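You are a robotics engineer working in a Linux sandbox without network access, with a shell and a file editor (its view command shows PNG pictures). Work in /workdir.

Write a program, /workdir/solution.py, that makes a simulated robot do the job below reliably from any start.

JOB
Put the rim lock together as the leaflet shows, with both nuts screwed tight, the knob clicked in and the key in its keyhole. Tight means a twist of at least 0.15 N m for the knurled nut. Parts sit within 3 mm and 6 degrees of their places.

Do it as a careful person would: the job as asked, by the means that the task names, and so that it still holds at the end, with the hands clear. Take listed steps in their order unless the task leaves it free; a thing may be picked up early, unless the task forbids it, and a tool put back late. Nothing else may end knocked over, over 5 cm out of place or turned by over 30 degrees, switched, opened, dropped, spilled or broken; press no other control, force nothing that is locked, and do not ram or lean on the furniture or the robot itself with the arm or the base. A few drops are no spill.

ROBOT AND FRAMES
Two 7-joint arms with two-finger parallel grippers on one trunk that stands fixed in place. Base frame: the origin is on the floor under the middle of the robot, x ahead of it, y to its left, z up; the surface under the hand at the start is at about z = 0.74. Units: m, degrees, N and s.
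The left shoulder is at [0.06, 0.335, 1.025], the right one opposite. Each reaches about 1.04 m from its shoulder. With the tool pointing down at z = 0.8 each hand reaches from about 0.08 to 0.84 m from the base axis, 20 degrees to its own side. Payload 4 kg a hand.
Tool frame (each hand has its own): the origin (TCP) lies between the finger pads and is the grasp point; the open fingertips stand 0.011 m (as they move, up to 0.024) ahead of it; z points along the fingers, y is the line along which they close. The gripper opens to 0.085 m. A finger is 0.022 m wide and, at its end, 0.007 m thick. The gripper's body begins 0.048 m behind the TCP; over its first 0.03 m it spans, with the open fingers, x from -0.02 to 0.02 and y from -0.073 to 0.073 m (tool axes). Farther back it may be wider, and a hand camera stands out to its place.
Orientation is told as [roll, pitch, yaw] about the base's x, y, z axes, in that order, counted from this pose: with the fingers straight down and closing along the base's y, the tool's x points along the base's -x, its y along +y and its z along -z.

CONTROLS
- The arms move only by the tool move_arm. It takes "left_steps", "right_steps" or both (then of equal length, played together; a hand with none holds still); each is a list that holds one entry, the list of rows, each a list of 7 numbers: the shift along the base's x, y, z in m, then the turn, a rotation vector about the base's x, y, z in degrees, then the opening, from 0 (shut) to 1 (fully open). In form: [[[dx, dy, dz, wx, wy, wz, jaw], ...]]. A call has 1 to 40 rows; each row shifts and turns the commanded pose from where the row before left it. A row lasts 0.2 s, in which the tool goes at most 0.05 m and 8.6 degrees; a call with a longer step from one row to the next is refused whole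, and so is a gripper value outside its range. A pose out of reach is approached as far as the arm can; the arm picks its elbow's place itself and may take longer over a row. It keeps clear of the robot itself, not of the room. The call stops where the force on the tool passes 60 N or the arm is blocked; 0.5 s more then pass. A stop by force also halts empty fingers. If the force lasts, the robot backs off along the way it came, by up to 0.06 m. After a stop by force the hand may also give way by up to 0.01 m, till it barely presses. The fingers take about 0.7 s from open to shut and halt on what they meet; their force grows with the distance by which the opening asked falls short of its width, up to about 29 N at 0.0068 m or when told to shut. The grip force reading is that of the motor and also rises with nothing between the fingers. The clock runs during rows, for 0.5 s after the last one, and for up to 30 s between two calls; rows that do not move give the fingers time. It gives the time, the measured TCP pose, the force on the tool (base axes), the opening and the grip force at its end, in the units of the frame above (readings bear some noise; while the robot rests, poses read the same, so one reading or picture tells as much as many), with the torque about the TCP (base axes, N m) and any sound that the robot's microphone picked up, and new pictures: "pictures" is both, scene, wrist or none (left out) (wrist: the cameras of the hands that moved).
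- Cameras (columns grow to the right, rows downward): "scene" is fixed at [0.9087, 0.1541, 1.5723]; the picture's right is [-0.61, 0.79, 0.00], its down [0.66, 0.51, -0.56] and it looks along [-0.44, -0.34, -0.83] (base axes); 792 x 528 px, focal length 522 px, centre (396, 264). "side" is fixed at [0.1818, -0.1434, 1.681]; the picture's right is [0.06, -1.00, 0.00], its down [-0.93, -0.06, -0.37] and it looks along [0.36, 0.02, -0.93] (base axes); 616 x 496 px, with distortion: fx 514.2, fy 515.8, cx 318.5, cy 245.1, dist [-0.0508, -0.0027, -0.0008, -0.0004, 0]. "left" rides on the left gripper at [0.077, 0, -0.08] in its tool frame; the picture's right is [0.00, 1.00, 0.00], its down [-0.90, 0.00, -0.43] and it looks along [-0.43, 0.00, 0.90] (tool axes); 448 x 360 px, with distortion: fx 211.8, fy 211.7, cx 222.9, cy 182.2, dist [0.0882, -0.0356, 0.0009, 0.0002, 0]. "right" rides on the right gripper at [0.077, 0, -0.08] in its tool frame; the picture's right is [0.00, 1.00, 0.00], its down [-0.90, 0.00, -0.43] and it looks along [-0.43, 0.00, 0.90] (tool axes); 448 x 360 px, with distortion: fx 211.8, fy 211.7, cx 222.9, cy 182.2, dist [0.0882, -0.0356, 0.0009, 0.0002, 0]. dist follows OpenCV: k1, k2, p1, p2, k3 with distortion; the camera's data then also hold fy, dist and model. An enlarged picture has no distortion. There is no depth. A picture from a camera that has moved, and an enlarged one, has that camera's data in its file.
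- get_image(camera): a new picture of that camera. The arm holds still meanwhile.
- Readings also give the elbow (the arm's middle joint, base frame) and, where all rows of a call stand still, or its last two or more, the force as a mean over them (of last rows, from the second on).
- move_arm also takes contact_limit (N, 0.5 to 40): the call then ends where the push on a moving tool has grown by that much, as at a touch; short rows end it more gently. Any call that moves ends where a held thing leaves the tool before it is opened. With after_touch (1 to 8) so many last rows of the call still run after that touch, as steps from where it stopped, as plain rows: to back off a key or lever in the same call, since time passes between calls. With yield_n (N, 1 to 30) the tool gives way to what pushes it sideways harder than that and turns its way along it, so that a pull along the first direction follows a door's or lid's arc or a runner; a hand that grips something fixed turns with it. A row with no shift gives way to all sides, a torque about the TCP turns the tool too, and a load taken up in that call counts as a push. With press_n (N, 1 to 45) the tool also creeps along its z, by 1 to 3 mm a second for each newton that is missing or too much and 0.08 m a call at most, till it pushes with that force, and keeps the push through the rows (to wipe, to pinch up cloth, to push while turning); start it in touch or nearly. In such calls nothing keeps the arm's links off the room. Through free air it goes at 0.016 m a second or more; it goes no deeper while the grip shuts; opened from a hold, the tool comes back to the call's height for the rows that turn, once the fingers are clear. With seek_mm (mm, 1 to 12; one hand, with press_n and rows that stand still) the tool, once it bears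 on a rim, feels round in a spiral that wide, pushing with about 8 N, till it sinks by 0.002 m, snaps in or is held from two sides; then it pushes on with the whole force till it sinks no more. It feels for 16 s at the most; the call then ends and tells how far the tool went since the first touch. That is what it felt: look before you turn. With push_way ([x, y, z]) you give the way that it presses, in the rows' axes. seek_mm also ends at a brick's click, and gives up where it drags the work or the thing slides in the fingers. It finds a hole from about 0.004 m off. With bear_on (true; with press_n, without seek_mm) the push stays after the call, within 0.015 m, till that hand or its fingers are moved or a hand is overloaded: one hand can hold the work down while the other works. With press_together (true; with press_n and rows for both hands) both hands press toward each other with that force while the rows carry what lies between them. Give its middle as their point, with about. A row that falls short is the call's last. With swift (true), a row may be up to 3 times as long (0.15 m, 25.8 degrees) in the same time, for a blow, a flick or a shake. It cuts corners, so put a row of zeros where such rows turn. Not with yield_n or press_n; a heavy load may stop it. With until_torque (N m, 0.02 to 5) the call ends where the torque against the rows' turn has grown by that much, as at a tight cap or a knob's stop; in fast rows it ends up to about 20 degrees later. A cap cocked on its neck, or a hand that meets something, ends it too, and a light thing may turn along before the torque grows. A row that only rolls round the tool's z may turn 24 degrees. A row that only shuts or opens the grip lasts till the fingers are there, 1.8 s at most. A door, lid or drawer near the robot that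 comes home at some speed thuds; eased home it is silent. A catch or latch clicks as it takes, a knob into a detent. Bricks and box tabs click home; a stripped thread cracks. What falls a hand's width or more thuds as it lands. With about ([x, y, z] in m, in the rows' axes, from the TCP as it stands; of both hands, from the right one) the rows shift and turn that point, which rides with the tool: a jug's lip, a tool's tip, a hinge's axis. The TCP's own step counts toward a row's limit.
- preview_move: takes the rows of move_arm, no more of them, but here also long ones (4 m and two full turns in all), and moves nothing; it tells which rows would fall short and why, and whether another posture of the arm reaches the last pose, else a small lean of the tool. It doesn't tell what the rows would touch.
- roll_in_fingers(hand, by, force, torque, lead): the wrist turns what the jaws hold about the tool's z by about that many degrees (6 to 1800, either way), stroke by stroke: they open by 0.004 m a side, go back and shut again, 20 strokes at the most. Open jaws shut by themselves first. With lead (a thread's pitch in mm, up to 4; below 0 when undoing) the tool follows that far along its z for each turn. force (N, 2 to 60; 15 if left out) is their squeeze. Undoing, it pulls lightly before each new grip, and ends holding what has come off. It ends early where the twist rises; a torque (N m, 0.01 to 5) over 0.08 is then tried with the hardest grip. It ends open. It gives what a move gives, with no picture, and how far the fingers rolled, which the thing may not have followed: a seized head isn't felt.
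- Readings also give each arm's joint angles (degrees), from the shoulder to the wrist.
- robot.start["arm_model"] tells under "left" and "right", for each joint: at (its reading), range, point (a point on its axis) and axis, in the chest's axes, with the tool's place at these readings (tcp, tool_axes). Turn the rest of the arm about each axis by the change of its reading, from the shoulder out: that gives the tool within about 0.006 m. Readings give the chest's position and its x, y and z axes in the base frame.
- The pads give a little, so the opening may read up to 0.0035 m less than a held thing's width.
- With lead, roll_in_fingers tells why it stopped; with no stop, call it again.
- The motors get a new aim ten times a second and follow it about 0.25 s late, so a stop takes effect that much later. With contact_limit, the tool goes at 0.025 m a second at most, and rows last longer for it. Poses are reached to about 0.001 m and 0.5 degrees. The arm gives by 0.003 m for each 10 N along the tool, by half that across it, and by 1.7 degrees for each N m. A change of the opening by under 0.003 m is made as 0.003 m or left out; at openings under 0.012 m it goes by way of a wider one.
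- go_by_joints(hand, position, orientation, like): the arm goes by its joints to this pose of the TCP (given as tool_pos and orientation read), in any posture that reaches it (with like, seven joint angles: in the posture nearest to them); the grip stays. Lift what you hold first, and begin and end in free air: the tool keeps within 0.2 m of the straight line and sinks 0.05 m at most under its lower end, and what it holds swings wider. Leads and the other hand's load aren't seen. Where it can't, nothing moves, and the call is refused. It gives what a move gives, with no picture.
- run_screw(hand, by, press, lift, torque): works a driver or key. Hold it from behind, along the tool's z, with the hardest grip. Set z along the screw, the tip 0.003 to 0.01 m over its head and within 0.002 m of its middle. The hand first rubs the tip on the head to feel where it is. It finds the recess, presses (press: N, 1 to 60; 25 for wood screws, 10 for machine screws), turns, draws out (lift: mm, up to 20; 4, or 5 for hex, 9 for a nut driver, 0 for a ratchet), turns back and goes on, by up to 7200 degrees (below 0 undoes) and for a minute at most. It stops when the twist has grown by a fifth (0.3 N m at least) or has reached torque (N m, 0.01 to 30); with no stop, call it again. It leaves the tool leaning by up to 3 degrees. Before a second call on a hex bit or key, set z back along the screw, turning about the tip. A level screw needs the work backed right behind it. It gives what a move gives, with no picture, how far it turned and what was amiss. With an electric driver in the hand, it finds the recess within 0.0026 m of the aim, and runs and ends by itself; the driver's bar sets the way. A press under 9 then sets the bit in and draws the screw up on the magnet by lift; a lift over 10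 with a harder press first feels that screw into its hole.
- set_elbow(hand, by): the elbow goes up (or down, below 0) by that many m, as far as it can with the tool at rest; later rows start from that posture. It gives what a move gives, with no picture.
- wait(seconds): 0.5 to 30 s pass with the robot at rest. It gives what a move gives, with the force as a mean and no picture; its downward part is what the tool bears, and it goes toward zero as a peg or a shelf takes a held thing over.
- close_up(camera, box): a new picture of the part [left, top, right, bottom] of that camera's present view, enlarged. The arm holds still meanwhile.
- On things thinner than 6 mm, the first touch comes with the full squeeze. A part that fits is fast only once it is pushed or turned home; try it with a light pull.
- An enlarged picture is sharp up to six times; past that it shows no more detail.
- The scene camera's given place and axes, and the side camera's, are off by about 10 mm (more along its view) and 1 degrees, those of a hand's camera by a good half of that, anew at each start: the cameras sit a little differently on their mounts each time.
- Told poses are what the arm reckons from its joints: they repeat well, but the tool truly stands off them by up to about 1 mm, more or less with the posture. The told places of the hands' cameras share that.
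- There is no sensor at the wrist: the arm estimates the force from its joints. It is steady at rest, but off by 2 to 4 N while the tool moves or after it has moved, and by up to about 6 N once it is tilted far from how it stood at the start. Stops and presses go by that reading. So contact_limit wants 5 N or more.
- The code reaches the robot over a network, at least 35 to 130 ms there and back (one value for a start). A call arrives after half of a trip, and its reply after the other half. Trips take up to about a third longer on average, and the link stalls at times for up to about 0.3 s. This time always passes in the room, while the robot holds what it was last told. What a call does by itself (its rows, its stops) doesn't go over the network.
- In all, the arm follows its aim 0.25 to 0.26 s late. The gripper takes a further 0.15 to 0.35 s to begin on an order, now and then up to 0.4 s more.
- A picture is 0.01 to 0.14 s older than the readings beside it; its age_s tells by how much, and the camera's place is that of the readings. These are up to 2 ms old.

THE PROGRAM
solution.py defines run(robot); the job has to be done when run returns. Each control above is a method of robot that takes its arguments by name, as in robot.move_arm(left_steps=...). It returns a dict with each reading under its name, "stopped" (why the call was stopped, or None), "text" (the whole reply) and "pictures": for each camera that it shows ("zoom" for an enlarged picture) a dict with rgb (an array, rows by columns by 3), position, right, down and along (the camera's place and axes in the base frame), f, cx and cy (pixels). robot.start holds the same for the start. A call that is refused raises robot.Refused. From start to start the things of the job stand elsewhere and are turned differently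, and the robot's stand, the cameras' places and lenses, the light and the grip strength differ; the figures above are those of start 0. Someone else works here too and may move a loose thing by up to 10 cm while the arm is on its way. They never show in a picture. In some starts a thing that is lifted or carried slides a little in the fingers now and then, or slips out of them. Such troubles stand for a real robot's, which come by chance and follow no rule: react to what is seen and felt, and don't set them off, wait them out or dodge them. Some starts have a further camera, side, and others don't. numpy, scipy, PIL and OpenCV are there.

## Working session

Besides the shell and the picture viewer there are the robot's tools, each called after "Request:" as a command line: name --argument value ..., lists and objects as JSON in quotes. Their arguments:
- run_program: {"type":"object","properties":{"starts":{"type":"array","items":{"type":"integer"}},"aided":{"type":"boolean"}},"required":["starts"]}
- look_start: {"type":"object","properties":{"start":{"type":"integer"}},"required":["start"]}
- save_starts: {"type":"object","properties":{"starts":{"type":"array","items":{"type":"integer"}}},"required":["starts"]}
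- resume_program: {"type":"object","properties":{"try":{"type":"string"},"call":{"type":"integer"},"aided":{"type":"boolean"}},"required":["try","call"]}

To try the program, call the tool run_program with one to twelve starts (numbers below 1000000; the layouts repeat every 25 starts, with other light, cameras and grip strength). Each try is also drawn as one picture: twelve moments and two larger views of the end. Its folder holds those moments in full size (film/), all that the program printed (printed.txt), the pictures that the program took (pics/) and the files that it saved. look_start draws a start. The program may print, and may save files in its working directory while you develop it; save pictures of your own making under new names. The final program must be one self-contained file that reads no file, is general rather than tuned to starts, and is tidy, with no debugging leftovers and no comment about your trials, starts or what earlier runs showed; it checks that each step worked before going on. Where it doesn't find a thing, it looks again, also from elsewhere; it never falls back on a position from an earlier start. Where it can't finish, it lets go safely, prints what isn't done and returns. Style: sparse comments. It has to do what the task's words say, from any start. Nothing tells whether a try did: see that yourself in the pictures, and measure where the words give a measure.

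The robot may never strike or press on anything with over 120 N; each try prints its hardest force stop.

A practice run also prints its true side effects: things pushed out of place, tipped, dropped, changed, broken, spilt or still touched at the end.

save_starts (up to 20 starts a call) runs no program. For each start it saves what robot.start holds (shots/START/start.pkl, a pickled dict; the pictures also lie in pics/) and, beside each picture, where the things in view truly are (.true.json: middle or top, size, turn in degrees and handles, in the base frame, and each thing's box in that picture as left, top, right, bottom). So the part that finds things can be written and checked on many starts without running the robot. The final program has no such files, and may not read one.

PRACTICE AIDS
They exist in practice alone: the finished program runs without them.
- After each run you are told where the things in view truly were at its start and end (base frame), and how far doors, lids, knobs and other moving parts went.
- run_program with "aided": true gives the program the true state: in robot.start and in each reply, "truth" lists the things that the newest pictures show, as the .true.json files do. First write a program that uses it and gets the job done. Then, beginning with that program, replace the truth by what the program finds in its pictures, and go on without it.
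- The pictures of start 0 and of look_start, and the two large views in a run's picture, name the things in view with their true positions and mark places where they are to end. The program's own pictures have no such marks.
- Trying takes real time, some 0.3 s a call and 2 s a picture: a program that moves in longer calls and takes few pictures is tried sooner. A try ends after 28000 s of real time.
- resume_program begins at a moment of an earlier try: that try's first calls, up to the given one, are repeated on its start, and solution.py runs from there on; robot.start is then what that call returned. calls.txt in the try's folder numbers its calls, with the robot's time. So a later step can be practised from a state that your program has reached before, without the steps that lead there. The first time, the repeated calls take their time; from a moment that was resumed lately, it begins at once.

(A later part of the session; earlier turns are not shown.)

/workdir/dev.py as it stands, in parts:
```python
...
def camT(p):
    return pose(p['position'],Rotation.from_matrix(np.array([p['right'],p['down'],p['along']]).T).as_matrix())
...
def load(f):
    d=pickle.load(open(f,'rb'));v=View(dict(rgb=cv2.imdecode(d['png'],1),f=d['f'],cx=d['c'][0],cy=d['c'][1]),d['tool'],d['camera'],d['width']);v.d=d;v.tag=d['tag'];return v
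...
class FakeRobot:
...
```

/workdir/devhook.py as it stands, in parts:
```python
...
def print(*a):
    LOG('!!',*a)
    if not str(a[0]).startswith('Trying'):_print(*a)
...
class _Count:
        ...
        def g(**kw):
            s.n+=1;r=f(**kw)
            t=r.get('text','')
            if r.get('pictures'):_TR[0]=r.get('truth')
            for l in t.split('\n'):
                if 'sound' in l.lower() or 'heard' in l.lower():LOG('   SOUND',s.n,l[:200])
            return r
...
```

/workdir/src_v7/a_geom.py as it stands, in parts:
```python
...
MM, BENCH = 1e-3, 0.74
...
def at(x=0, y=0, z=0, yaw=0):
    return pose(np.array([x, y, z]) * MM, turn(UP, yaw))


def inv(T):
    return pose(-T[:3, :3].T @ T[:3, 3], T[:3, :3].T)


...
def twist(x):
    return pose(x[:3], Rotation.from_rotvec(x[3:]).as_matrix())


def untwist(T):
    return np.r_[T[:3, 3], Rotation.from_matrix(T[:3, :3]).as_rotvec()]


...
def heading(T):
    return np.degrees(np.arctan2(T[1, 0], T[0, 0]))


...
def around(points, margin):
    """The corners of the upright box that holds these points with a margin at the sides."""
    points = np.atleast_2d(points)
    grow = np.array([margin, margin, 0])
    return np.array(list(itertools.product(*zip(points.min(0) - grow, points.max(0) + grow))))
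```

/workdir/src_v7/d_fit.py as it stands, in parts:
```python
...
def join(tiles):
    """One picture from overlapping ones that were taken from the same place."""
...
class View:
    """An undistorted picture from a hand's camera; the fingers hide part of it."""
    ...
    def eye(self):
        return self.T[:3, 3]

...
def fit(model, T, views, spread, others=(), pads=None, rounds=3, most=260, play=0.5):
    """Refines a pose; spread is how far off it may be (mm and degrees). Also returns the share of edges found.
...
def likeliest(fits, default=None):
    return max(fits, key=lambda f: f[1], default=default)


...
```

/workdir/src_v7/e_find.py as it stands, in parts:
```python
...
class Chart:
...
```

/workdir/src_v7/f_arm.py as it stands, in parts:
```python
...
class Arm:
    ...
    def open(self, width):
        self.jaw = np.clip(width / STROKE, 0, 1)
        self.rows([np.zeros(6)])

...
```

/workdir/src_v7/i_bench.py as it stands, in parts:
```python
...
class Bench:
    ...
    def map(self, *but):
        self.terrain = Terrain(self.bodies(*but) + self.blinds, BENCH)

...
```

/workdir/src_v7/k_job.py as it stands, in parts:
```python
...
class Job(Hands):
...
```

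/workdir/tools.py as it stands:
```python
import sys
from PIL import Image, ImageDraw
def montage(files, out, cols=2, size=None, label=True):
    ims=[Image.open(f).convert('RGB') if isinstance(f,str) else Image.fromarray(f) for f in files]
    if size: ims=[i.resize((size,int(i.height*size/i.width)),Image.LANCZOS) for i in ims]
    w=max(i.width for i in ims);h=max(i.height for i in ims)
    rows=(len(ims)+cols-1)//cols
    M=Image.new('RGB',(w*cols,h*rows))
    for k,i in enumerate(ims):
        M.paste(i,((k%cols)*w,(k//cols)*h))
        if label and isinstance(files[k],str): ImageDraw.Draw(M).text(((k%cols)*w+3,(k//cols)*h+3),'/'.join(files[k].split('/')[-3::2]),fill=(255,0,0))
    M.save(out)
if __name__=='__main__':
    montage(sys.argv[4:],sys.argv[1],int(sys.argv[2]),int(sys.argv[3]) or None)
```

```bash
cd /workdir && cat src/f_arm.py; cat runs/033_start15/pics/016_zoom.json; sed -n 60,200p dev.py
```

```text
# The arms.

DOWNWARD = np.diag([-1., 1., -1.])
STROKE, REACH, TOUCH, GIVE = 85.3, 0.729, 6, 0.3 * MM


class Arm:
    def __init__(self, robot, side):
        self.robot, self.side, self.sign = robot, side, 1 if side == 'right' else -1
        start = robot.start
        model = start['arm_model'][side]
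        chest = pose(start['chest position'], np.array(start['chest axes']).T)
        joints = apply(chest, [*model['point'], model['tcp']])
        self.shoulder = np.r_[joints[0, :2], joints[1, 2]]
        self.upper, self.fore, self.hand = np.linalg.norm(np.diff(joints[1::2], axis=0), axis=1)
        self.heard, self.held = '', None
        self.read(start)
        self.aim, self.jaw = self.T, 1
        self.home = pose([0.33, -0.55 * self.sign, 1.08], turn(UP, 90 * self.sign) @ DOWNWARD)
        self.lens = start['pictures'][side]
        axes = Rotation.from_matrix(np.array([self.lens[k] for k in ('right', 'down', 'along')]).T)
        self.camera = inv(self.T) @ pose(self.lens['position'], axes.as_matrix())

    def read(self, reply):
        turned = Rotation.from_euler('xyz', reply[self.side + '_orientation'], degrees=True)
        self.T = pose(reply[self.side + '_tool_pos'], turned.as_matrix() @ DOWNWARD)
        self.width = reply[self.side + '_grip_width'] / MM
        self.force = np.array(reply[self.side + '_ft_force'])
        self.reply = reply  # dev
        self.heard += str(reply.get('heard') or '')
        return reply.get('stopped')

    @property
    def parked(self):
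        return np.linalg.norm(self.T[:3, 3] - self.home[:3, 3]) < 0.02

    def wrist(self, T):
        return T[..., :3, 3] - self.hand * T[..., :3, 2] - self.shoulder

    def joints(self, T):
        """The elbow-up joint angles for one or many tool poses."""
        w = self.wrist(T)
        r, d = np.hypot(w[..., 0], w[..., 1]), np.linalg.norm(w, axis=-1)
        bend = np.arccos(np.clip((d ** 2 - self.upper ** 2 - self.fore ** 2) / (2 * self.upper * self.fore), -1, 1))
        lift = np.arctan2(r, w[..., 2]) - np.arctan2(self.fore * np.sin(bend), self.upper + self.fore * np.cos(bend))
        azimuth = np.arctan2(w[..., 1], w[..., 0])
        M = Rotation.from_euler('ZY', np.stack([azimuth, lift + bend], -1)).inv().as_matrix() @ T[..., :3, :3]
        return np.degrees(np.stack([
            self.sign * azimuth, lift, 0 * lift, bend, -self.sign * np.arctan2(M[..., 1, 2], M[..., 0, 2]),
            np.arccos(np.clip(M[..., 2, 2], -1, 1)), -self.sign * np.arctan2(-M[..., 2, 1], M[..., 2, 0])], -1))

    def tool(self, q):
        def rotation(axes, *angles):
            return Rotation.from_euler(axes, np.stack(angles, -1), degrees=True).as_matrix()
        upper = rotation('ZY', self.sign * q[0], q[1])
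        fore = rotation('ZY', self.sign * q[0], q[1] + q[3])
        R = fore @ rotation('ZYZ', -self.sign * q[4], q[5], 180 - self.sign * q[6])
        return pose(self.shoulder + self.upper * upper[:, 2] + self.fore * fore[:, 2] + self.hand * R[:, 2], R)

    def strain(self, T):
        """Zero for an easy posture, infinite for one out of reach."""
        q, d = np.abs(self.joints(T)), np.linalg.norm(self.wrist(T), axis=-1)
        able = ((d < REACH) & (q[..., 0] < 110) & (q[..., 3] < 138) & (q[..., 4] < 120) & (q[..., 5] > 12)
                & (q[..., 5] < 112) & (q[..., 6] < 163))
        cost = (np.maximum(d - 0.67, 0) / 0.05) ** 2 + np.maximum(q[..., 6] - 135, 0) / 40 + (q[..., 4] / 90) ** 2
        return np.where(able, cost + np.maximum(28 - q[..., 5], 0) / 16, np.inf)

    def raised(self, T, by):
        """The pose lifted, and drawn in if the arm would fall short."""
        T = pose(UP * by) @ T
        w = self.wrist(T)
        spare = np.sqrt(max(REACH ** 2 - w[2] ** 2, 0)) - np.hypot(*w[:2]) - 1e-4
        return pose(min(spare, 0) * unit(w * [1, 1, 0])) @ T

    def between(self, a, b):
        """The poses along the joints' way from a to b."""
        qa, qb = self.joints(a), self.joints(b)
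        return map(self.tool, np.linspace(qa, qb, int(np.abs((qb - qa) * [4, 4, 0, 3, 2, 2, 1]).max() / 6) + 2))

    def legs(self, a, b, splits=2):
        """Stops that keep the joints' way from a to b near the straight line."""
        middle = self.tool((self.joints(a) + self.joints(b)) / 2)
        stop = pose((a + b)[:3, 3] / 2, middle[:3, :3])
        if not splits or np.linalg.norm(stop - middle) < 0.03 or np.isinf(self.strain(stop)):
            return [b]
        return self.legs(a, stop, splits - 1) + self.legs(stop, b, splits - 1)

    def rows(self, rows, **options):
        steps = {self.side + '_steps': [[[*map(float, row), float(self.jaw)] for row in rows]]}
        try:
            return self.read(self.robot.move_arm(**steps, pictures='none', **options))
        except self.robot.Refused as refusal:
            raise Trouble(f'a move was refused ({refusal})') from refusal

    def move(self, T, step=20, **options):
        """Goes in a straight line, step mm a row; returns why it stopped early, if it did."""
        shift = T[:3, 3] - self.aim[:3, 3]
        spin = Rotation.from_matrix(T[:3, :3] @ self.aim[:3, :3].T).as_rotvec(degrees=True)
        n = int(np.ceil(max(np.linalg.norm(shift) / (step * MM), np.linalg.norm(spin) / 6, 1)))
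        for first in range(0, n, 40):
            stopped = self.rows([np.r_[shift, spin] / n] * min(40, n - first), **options)
            if stopped:
                LOG('   stopped:',stopped[:100],'F',self.force)  # dev
                along = unit(shift) * (unit(shift) @ (self.T - T)[:3, 3])
                self.aim = pose(along) @ T if "row's line" in stopped and np.linalg.norm(spin) < 0.1 else self.T
                return stopped
        self.aim = T
        return None

    def shift(self, by, step=20, **options):
        return self.move(pose(by) @ self.aim, step, **options)

    def feel(self, by, step=3):
        """Shifts until something is touched."""
        return self.shift(by, step, contact_limit=TOUCH)

    def trim(self, T, point):
        """The tool moves in steps of a millimetre; a slight lean takes up what that leaves at this point of it."""
        lever = self.T[:3, :3] @ point
        miss = (apply(T, point) - apply(self.T, point)) * [1, 1, 0]
        LOG('   trim',miss*1e3)  # dev
        if np.linalg.norm(miss) > 0.25 * MM:
            spin = np.cross(UP, miss) / min(lever[2], -0.02)
            spin *= min(1, np.radians(1.1) / np.linalg.norm(spin))
            self.move(pose(self.aim[:3, 3], Rotation.from_rotvec(spin).as_matrix() @ self.T[:3, :3]))

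    def press(self, force, by=np.zeros(3), **options):
        """Bears down with this force, while shifting so far."""
        stopped = self.rows([np.r_[by / 10, 0, 0, 0]] * 10, press_n=force, push_way=[0, 0, -1], **options)
        LOG('   press',stopped,self.force,(self.T-self.aim)[:3,3]*1e3,[l for l in self.reply['text'].split('\n') if not l.startswith(('left','right','chest'))])  # dev
        self.aim = self.T if stopped else pose(-UP * GIVE * force) @ self.T

    def screw(self):
        """Screws on what the fingers hold, by five turns at most; returns why it stopped."""
        stopped = self.read(self.robot.roll_in_fingers(hand=self.side, by=1800, force=20, torque=TIGHT, lead=THREAD))
        LOG('   roll',stopped,self.T[:3,3]*1e3,self.width,self.force,[l for l in self.reply['text'].split('\n') if not l.startswith(('left','right','chest'))])  # dev
        self.aim = self.T
        return stopped or ''

    def swing_to(self, T):
        with warnings.catch_warnings():
            warnings.filterwarnings('ignore', 'Gimbal lock')
            orientation = Rotation.from_matrix(T[:3, :3] @ DOWNWARD).as_euler('xyz', degrees=True)
        try:
            stopped = self.read(self.robot.go_by_joints(hand=self.side, position=T[:3, 3].tolist(),
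                                                        orientation=orientation.tolist(), like=self.joints(T).tolist()))
        except self.robot.Refused:
            LOG('   REFUSED')  # dev
            path = np.linspace(self.joints(self.aim), self.joints(T), 7)[1:-1]
            return next(filter(None, map(self.move, [*map(self.tool, path), T])), None)
        if stopped:LOG('   swing stopped:',stopped)  # dev
        self.aim = self.T if stopped else T
        return stopped

    def open(self, width):
        self.jaw = np.clip(width / STROKE, 0, 1)
        self.rows([np.zeros(6)])

    def vantages(self, target, distance, tilts, aside=0):
        """Reachable poses from which the camera sees target clear of the fingers, with their costs and sight lines."""
        grid = np.array(list(itertools.product(tilts, range(0, 360, 30), range(0, 360, 20), (5, 15), [aside])))
        grid = grid[(grid[:, 0] > 0) | (grid[:, 1] == 0)]
        sight = Rotation.from_euler('ZYZ', grid[:, [1, 0, 2]], degrees=True).as_matrix() @ DOWNWARD
        T = np.tile(np.eye(4), (len(sight), 1, 1))
        T[:, :3, :3] = sight @ Rotation.from_euler('yx', grid[:, 3:], degrees=True).as_matrix()
        T[:, :3, 3] = target - distance * sight[:, :, 2] - T[:, :3, :3] @ self.camera[:3, 3]
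        cost = self.strain(T) + np.abs(self.joints(T) - self.joints(self.T)).max(1) / 150
        ok = np.isfinite(cost)
        return T[ok], cost[ok], sight[ok, :, 2]

    def photo(self, points, zoom):
        """A view of these points, enlarged at least so much and joined from as many pictures as it takes."""
        lens = self.lens
        size = np.array(lens['rgb'].shape[1::-1])
        K = np.array([[lens['f'], 0, lens['cx']], [0, lens.get('fy', lens['f']), lens['cy']], [0, 0, 1]])
        seen = apply(inv(self.T @ self.camera), points)
        seen = np.clip(seen / np.maximum(seen[:, 2:], 0.01), -1.1, 1.1)
        uv = cv2.projectPoints(seen, np.zeros(3), np.zeros(3), K, np.array(lens.get('dist', np.zeros(5))))[0][:, 0]
        uv = np.clip(uv, 0, size)
        half = size / max(zoom, min(5, *0.99 * size / (np.ptp(uv, axis=0) + 1))) / 2
        spans = []
        for lo, hi, h, full in zip(uv.min(0), uv.max(0), half, size):
            n = max(1, int(np.ceil((hi - lo - 0.2 * h) / (1.8 * h))))
            spans.append(np.clip(np.linspace(lo + h, hi - h, n) if n > 1 else [(lo + hi) / 2], h, full - h))
        self.read(self.robot.wait(seconds=0.5))
        tiles = [self.robot.close_up(camera=self.side, box=np.r_[c - half, c + half].tolist())['pictures']['zoom']
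                 for c in itertools.product(*spans)]
        return View(join(tiles), self.T, self.camera, self.width)


{"position": [0.6655, 0.107, 1.0014], "right": [-0.0112, -0.9572, 0.2893], "down": [-0.756, 0.1975, 0.624], "along": [-0.6545, -0.2117, -0.7259], "f": 566.0, "cx": -31.8, "cy": 400.1, "age_s": 0.044}                x=P.x.copy();x[j]+=0.01;dE.append((P.model(x).edges[:,:2]-m.edges[:,:2])/0.01)
            for v in it['views']:
                F=v.tool if it.get('held') else np.eye(4);T=F@it['T']
                t=v.trace(m,T,it.get('others',()),reach*MM,900)
                if not t:continue
                J=np.zeros((len(t.index),n));J[:,:6]=-t.jacobian(v.T[:3,:3],v.eye);i=6+3*vi[id(v)];J[:,i:i+3]=-t.push*(not it.get('held'))
                o=it['o'];J[:,o:o+6]=t.jacobian(F[:3,:3],apply(T,m.centre))
                e,f=m.edge[t.index],m.frac[t.index][:,None]
                for j,d in enumerate(dE):J[:,o+6+j]=((d[e,0]*(1-f)+d[e,1]*f)*(t.push@T[:3,:3])).sum(1)
                TR.append(t);JS.append(J);own.append(it)
        w=widths[k] if widths else max(1.2,5*0.65**k)
        x=solve(TR,JS,np.zeros(n),np.concatenate(prior),np.concatenate(bias),(w,w,w))
        mount=mount@twist(x[:6])
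        for i,v in enumerate(views):v.jit=v.jit+x[6+3*i:9+3*i]
        sd=0*x
        for it in items:
            o=it['o'];c=pose(apply(it['T'],it['m'].centre));it['T']=c@twist(x[o:o+6])@inv(c)@it['T'];it['tot']+=x[o:o+6]
            it['P'].x=it['P'].x+x[o+6:o+6+len(it['P'].x)];it['sd']=sd[o+6:o+6+len(it['P'].x)]
            it['score']=np.mean([t.match(J@x,1.3*t.tolerance)[1].mean() for t,J,w_ in zip(TR,JS,own) if w_ is it])
    for v in views:v.T=pose(v.jit)@v.told@mount
    for it in items:it['m']=it['P'].model()
    if verbose:
        print('mount',untwist(mount)*np.repeat([1e3,57.3],3),'jit',np.std([v.jit for v in views],0)*1e3)
        for it in items:
            print('#',it.get('name'),'score %.2f'%it['score'],it['T'][:3,3]*1e3,'yaw %.2f lean %.2f'%(heading(it['T']),lean(it['T'])),'weak',np.flatnonzero(it['sd']>0.3))
            if shape:print(it['P'].text(fmt='~%.1f'))
    return mount

def load(f):
    d=pickle.load(open(f,'rb'));v=View(dict(rgb=cv2.imdecode(d['png'],1),f=d['f'],cx=d['c'][0],cy=d['c'][1]),d['tool'],d['camera'],d['width']);v.d=d;v.tag=d['tag'];return v
def loadrun(r,kind=None):
    F=sorted(glob.glob(f'/workdir/runs/{r}*/v*.pkl'))
    return [load(f) for f in F if kind is None or pickle.load(open(f,'rb'))['tag'][0]==kind]
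def mosaic(V,C,box,z=0,s=1.6,grid=50):
    u0,u1,v0,v1=box
    U,W=np.meshgrid(np.arange(u0,u1,1/s),np.arange(v1,v0,-1/s))
    P=apply(C,np.dstack([U,W,0*U+z])*MM);best=np.full(U.shape,9.);im=np.zeros(U.shape+(3,),'u1')
    for v in V:
        uv,_=v.project(P);d=np.where(v.inside(uv),np.linalg.norm((P-v.eye)[...,:2],axis=-1),9)
        im[d<best]=sample(v.rgb,uv[...,0],uv[...,1])[d<best];best=np.minimum(best,d)
    if grid:
      for u in range(int(np.ceil(u0/grid))*grid,u1,grid):cv2.line(im,(int((u-u0)*s),0),(int((u-u0)*s),9999),(255,0,0));cv2.putText(im,str(u),(int((u-u0)*s),12),0,.45,(255,0,0))
      for v in range(int(np.ceil(v0/grid))*grid,v1,grid):cv2.line(im,(0,int((v1-v)*s)),(9999,int((v1-v)*s)),(255,0,0));cv2.putText(im,str(v),(0,int((v1-v)*s)),0,.45,(255,0,0))
    return im
def survey(s):
    r='010_start8' if s==8 else f'011_start{s}'
    V=[load(f) for f in sorted(glob.glob(f'/workdir/runs/{r}/v*.pkl')) if pickle.load(open(f,'rb'))['tag'][0]=='survey']
    return V,V[0].d['case']
def save(name,im):cv2.imwrite(f'/workdir/tmp/{name}.png',np.ascontiguousarray(im[...,::-1]))
def LOG(*a):print(*a,flush=True)
def DUMP(*a,**k):pass
class FakeRobot:
    def __init__(s,k):s.start=pickle.load(open(f'/workdir/shots/{k}/start.pkl','rb'))
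def layout(s):
    C,F,L,P=pickle.load(open(f'/workdir/data/lay{s}.pkl','rb'))
    b=Job(FakeRobot(s));b.case=C;b.fixtures=list(zip([b.case_shape,lever_board_shape(),key_board_shape()],F));b.blinds=[(leaflet_room(),L),(surroundings(),C)]
    for p,T in zip(b.parts,P):p.T=T
    b.key.holder=b.key.T
    for a in b.arms:a.T=a.aim=a.home
    return b
def lean(T):return np.degrees(np.arccos(np.clip(T[2, 2], -1, 1)))
```

```bash
cd /workdir && cat > tmp/caltest.py <<'E'
from dev import *
import time
from PIL import Image
b=Job(FakeRobot(0));mount=b.arms[0].camera;model=b.case_shape
def groups(d,n):
    G=[]
    for f in sorted(glob.glob(f'runs/{d}/pics/*_zoom.json'),key=lambda f:int(f.split('/')[-1].split('_')[0])):
        j=json.load(open(f));j['rgb']=np.array(Image.open(f[:-4]+'png').convert('RGB'))
        if G and np.allclose(G[-1][0]['position'],j['position'],atol=1e-3):G[-1].append(j)
        elif len(G)==n:break
        else:G.append([j])
    return G
def sight(view,case):
    matches = Chart([view], around(case[:3, 3], 0.135), MM).matches(
        model, np.eye(3), BENCH + np.arange(-32, 33, 4) * MM, 1, heading(case) + np.arange(-2, 3), 220)
    (_, T), = matches
    T,_=fit(model, T, [view], (2, 2, 4, 1, 1, 1), rounds=3, most=300)
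    return fit(model, T, [view], (1.5, 1.5, 3, 0.8, 0.8, 0.7), rounds=4, most=500)
def sight1(view,case):
    (_, T), = Chart([view], around(case[:3, 3], 0.135), MM).matches(
        model, np.eye(3), BENCH + np.arange(-32, 33, 4) * MM, 1, heading(case) + np.arange(-2, 3), 220)
    return fit(model, T, [view], (1.5, 1.5, 3, 0.8, 0.8, 0.7), rounds=4, most=500)
def first(view,target,fl):
    matches = Chart([view], around(target, 0.25), 2 * MM).matches(model, np.eye(3), BENCH + fl*MM, 3, count=220)
    return likeliest(fit(model, T @ at(yaw=yaw), [view], (3, 3, 5, 1, 1, 1.5)) for _, T in matches for yaw in (0, 180))
C={12:(607,10),13:(607,10),14:(657,60),15:(557,-90),16:(657,-40),17:(607,60),18:(557,-90),19:(557,-90)}
for s in map(int,sys.argv[1:]):
    r=np.random.default_rng(s);G=groups(f'032_start{s}',11);case=at(*C[s],740,-90)
    for trial in range(3):
        err=twist(r.normal(size=6)*[.004,.004,.008,.01,.01,.01]*(trial>0)+np.array([0,0,[0,.014,-.014][trial],0,0,0]))
        V=[View(join(g),camT(g[0])@inv(mount),mount@err,85) for g in G]
        t=time.time();o=[first(V[0],np.array([.62,-.04,BENCH]),f) for f in (np.array([-12,0,12]),np.arange(-24,25,12))]
        print(s,trial,untwist(err)[:3]*1e3,'first',[(round(sc,2),np.round((T-case)[:3,3]*1e3)) for T,sc in o],round(time.time()-t,1))
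        for F in sight1,sight:
            t=time.time();print('    ',F.__name__,np.array([F(v,o[1][0])[1] for v in V[1:]]).round(2),round(time.time()-t,1),flush=True)
E
export OMP_NUM_THREADS=1 OPENBLAS_NUM_THREADS=1; nproc; for s in 12 13 14 15 16 17 18 19; do ./py tmp/caltest.py $s > tmp/cal_$s.txt 2>&1 & done; wait; cat tmp/cal_1?.txt
```

```text
1
12 0 [0. 0. 0.] first [(np.float64(0.61), array([ 3.,  5., -2.])), (np.float64(0.61), array([ 3.,  5., -2.]))] 17.3
     sight1 [0.72 0.62 0.7  0.72 0.7  0.59 0.63 0.62 0.67 0.66] 37.8
     sight [0.72 0.62 0.7  0.72 0.7  0.59 0.63 0.6  0.67 0.66] 44.0
12 1 [-2.508 -5.283 13.138] first [(np.float64(0.61), array([  5.,  10., -16.])), (np.float64(0.61), array([  5.,  10., -17.]))] 14.9
     sight1 [0.72 0.62 0.7  0.71 0.7  0.59 0.63 0.62 0.67 0.66] 41.8
     sight [0.72 0.62 0.7  0.71 0.7  0.59 0.63 0.62 0.67 0.66] 42.0
12 2 [ -7.643   0.588 -21.256] first [(np.float64(0.61), array([12., 17., 17.])), (np.float64(0.61), array([12., 17., 17.]))] 15.4
     sight1 [0.72 0.62 0.7  0.72 0.7  0.59 0.63 0.61 0.67 0.66] 35.7
     sight [0.72 0.62 0.7  0.72 0.7  0.59 0.63 0.6  0.67 0.66] 27.9
13 0 [0. 0. 0.] first [(np.float64(0.64), array([-3., -7., -7.])), (np.float64(0.64), array([-3., -7., -7.]))] 17.4
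     sight1 [0.7  0.64 0.71 0.75 0.69 0.65 0.67 0.66 0.74 0.68] 39.4
     sight [0.7  0.66 0.72 0.75 0.69 0.65 0.67 0.66 0.74 0.68] 40.5
13 1 [7.309 0.127 9.87 ] first [(np.float64(0.64), array([  1., -15., -16.])), (np.float64(0.65), array([  1., -15., -17.]))] 16.3
     sight1 [0.7  0.65 0.71 0.75 0.69 0.65 0.67 0.66 0.73 0.68] 33.1
     sight [0.7  0.66 0.72 0.75 0.69 0.65 0.67 0.66 0.74 0.68] 32.7
13 2 [-0.989  2.878 -8.365] first [(np.float64(0.63), array([-8., -5.,  2.])), (np.float64(0.63), array([-8., -5.,  2.]))] 16.7
     sight1 [0.7  0.65 0.72 0.75 0.69 0.65 0.67 0.66 0.74 0.67] 35.6
     sight [0.7  0.66 0.72 0.75 0.69 0.65 0.67 0.66 0.74 0.68] 36.4
14 0 [0. 0. 0.] first [(np.float64(0.67), array([9., 1., 7.])), (np.float64(0.67), array([9., 1., 7.]))] 16.4
     sight1 [0.7  0.65 0.69 0.67 0.62 0.64 0.69 0.65 0.75 0.73] 34.3
     sight [0.7  0.65 0.69 0.67 0.62 0.64 0.69 0.65 0.75 0.72] 34.0
14 1 [ 0.132  2.047 22.186] first [(np.float64(0.66), array([  3., -14., -14.])), (np.float64(0.66), array([  3., -14., -14.]))] 17.8
     sight1 [0.7  0.64 0.68 0.67 0.62 0.64 0.69 0.66 0.75 0.72] 31.0
     sight [0.7  0.65 0.69 0.67 0.62 0.64 0.69 0.65 0.75 0.73] 38.0
14 2 [  1.494  10.958 -14.914] first [(np.float64(0.56), array([ 7., -3., 21.])), (np.float64(0.66), array([ 6., -3., 26.]))] 17.7
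     sight1 [0.7  0.65 0.69 0.67 0.62 0.64 0.69 0.64 0.75 0.72] 38.5
     sight [0.7  0.65 0.69 0.67 0.62 0.64 0.69 0.65 0.75 0.73] 41.2
15 0 [0. 0. 0.] first [(np.float64(0.73), array([ -3.,  -1., -15.])), (np.float64(0.73), array([ -3.,  -1., -15.]))] 16.5
     sight1 [0.72 0.62 0.71 0.74 0.67 0.69 0.73 0.65 0.7  0.65] 34.7
     sight [0.72 0.62 0.71 0.74 0.67 0.69 0.73 0.65 0.7  0.65] 44.0
15 1 [-5.774  4.068  9.235] first [(np.float64(0.73), array([ -4.,   3., -24.])), (np.float64(0.73), array([ -4.,   3., -24.]))] 15.5
     sight1 [0.72 0.62 0.71 0.74 0.67 0.68 0.73 0.65 0.7  0.65] 31.9
     sight [0.72 0.62 0.71 0.74 0.67 0.69 0.73 0.65 0.7  0.65] 40.0
15 2 [  0.806   0.86  -11.364] first [(np.float64(0.73), array([ 7.,  2., -6.])), (np.float64(0.73), array([ 7.,  2., -6.]))] 20.6
     sight1 [0.71 0.62 0.71 0.74 0.67 0.68 0.73 0.65 0.69 0.65] 40.1
     sight [0.58 0.62 0.71 0.74 0.67 0.69 0.73 0.65 0.7  0.65] 32.7
16 0 [0. 0. 0.] first [(np.float64(0.66), array([ 7., -4., -1.])), (np.float64(0.66), array([ 7., -4., -1.]))] 18.5
     sight1 [0.66 0.58 0.61 0.63 0.59 0.64 0.65 0.66 0.72 0.74] 42.8
     sight [0.66 0.58 0.61 0.63 0.59 0.63 0.65 0.66 0.72 0.74] 41.7
16 1 [ 2.177 -1.465  2.601] first [(np.float64(0.65), array([ 6., -6., -4.])), (np.float64(0.65), array([ 6., -6., -4.]))] 15.9
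     sight1 [0.66 0.58 0.61 0.63 0.58 0.63 0.65 0.67 0.72 0.74] 35.3
     sight [0.66 0.58 0.61 0.64 0.59 0.63 0.65 0.66 0.72 0.74] 38.9
16 2 [-0.766  4.481 -9.436] first [(np.float64(0.66), array([ 8., -3., 10.])), (np.float64(0.66), array([ 8., -3., 10.]))] 21.7
     sight1 [0.66 0.58 0.61 0.62 0.59 0.63 0.65 0.67 0.72 0.74] 36.7
     sight [0.66 0.58 0.61 0.62 0.59 0.63 0.65 0.66 0.72 0.74] 29.4
17 0 [0. 0. 0.] first [(np.float64(0.7), array([12., 10., -0.])), (np.float64(0.7), array([12., 10., -0.]))] 15.6
     sight1 [0.69 0.63 0.67 0.68 0.66 0.67 0.72 0.7  0.74 0.76] 41.7
     sight [0.69 0.63 0.67 0.68 0.66 0.67 0.72 0.7  0.75 0.76] 42.1
17 1 [-3.242 -3.489 12.224] first [(np.float64(0.7), array([  6.,  17., -11.])), (np.float64(0.7), array([  6.,  17., -11.]))] 16.7
     sight1 [0.68 0.63 0.67 0.68 0.66 0.66 0.72 0.7  0.73 0.76] 32.7
     sight [0.69 0.63 0.67 0.68 0.66 0.67 0.72 0.7  0.74 0.76] 41.7
17 2 [-8.107  7.438 -9.275] first [(np.float64(0.7), array([5., 8., 9.])), (np.float64(0.7), array([5., 8., 9.]))] 18.0
     sight1 [0.69 0.63 0.67 0.68 0.66 0.67 0.72 0.71 0.73 0.76] 32.7
     sight [0.69 0.63 0.67 0.68 0.66 0.67 0.72 0.71 0.74 0.76] 35.4
18 0 [0. 0. 0.] first [(np.float64(0.76), array([ 2., -3., 15.])), (np.float64(0.76), array([ 2., -3., 15.]))] 15.8
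     sight1 [0.71 0.65 0.68 0.74 0.66 0.69 0.68 0.72 0.77 0.76] 35.3
     sight [0.71 0.65 0.68 0.74 0.66 0.69 0.68 0.72 0.77 0.76] 42.5
18 1 [-1.437  2.282 26.893] first [(np.float64(0.76), array([ -1.,   0., -11.])), (np.float64(0.76), array([ -1.,   0., -11.]))] 15.3
     sight1 [0.71 0.65 0.68 0.73 0.66 0.7  0.68 0.7  0.76 0.76] 38.3
     sight [0.71 0.65 0.68 0.73 0.66 0.69 0.68 0.71 0.77 0.76] 41.1
18 2 [ 2.071 -1.118 -5.262] first [(np.float64(0.76), array([10., -5., 19.])), (np.float64(0.76), array([10., -5., 20.]))] 16.3
     sight1 [0.71 0.65 0.68 0.74 0.66 0.69 0.68 0.72 0.76 0.76] 38.1
     sight [0.71 0.65 0.68 0.73 0.66 0.69 0.69 0.72 0.77 0.76] 33.9
19 0 [0. 0. 0.] first [(np.float64(0.7), array([-5.,  8.,  6.])), (np.float64(0.7), array([-5.,  8.,  6.]))] 15.4
     sight1 [0.75 0.66 0.71 0.69 0.68 0.65 0.7  0.68 0.75 0.71] 38.0
     sight [0.75 0.66 0.71 0.69 0.68 0.65 0.7  0.68 0.75 0.71] 39.7
19 1 [ 2.374 -2.247 19.052] first [(np.float64(0.71), array([ -7.,   7., -13.])), (np.float64(0.71), array([ -7.,   7., -13.]))] 15.5
     sight1 [0.75 0.66 0.71 0.68 0.68 0.65 0.7  0.68 0.75 0.71] 34.3
     sight [0.75 0.66 0.71 0.69 0.68 0.65 0.7  0.67 0.75 0.71] 37.2
19 2 [ 1.368 -2.585  2.009] first [(np.float64(0.7), array([-4., 15.,  2.])), (np.float64(0.7), array([-4., 15.,  2.]))] 20.2
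     sight1 [0.75 0.66 0.71 0.69 0.68 0.64 0.7  0.68 0.75 0.7 ] 44.2
     sight [0.75 0.66 0.71 0.69 0.68 0.65 0.7  0.68 0.75 0.71] 31.2
```

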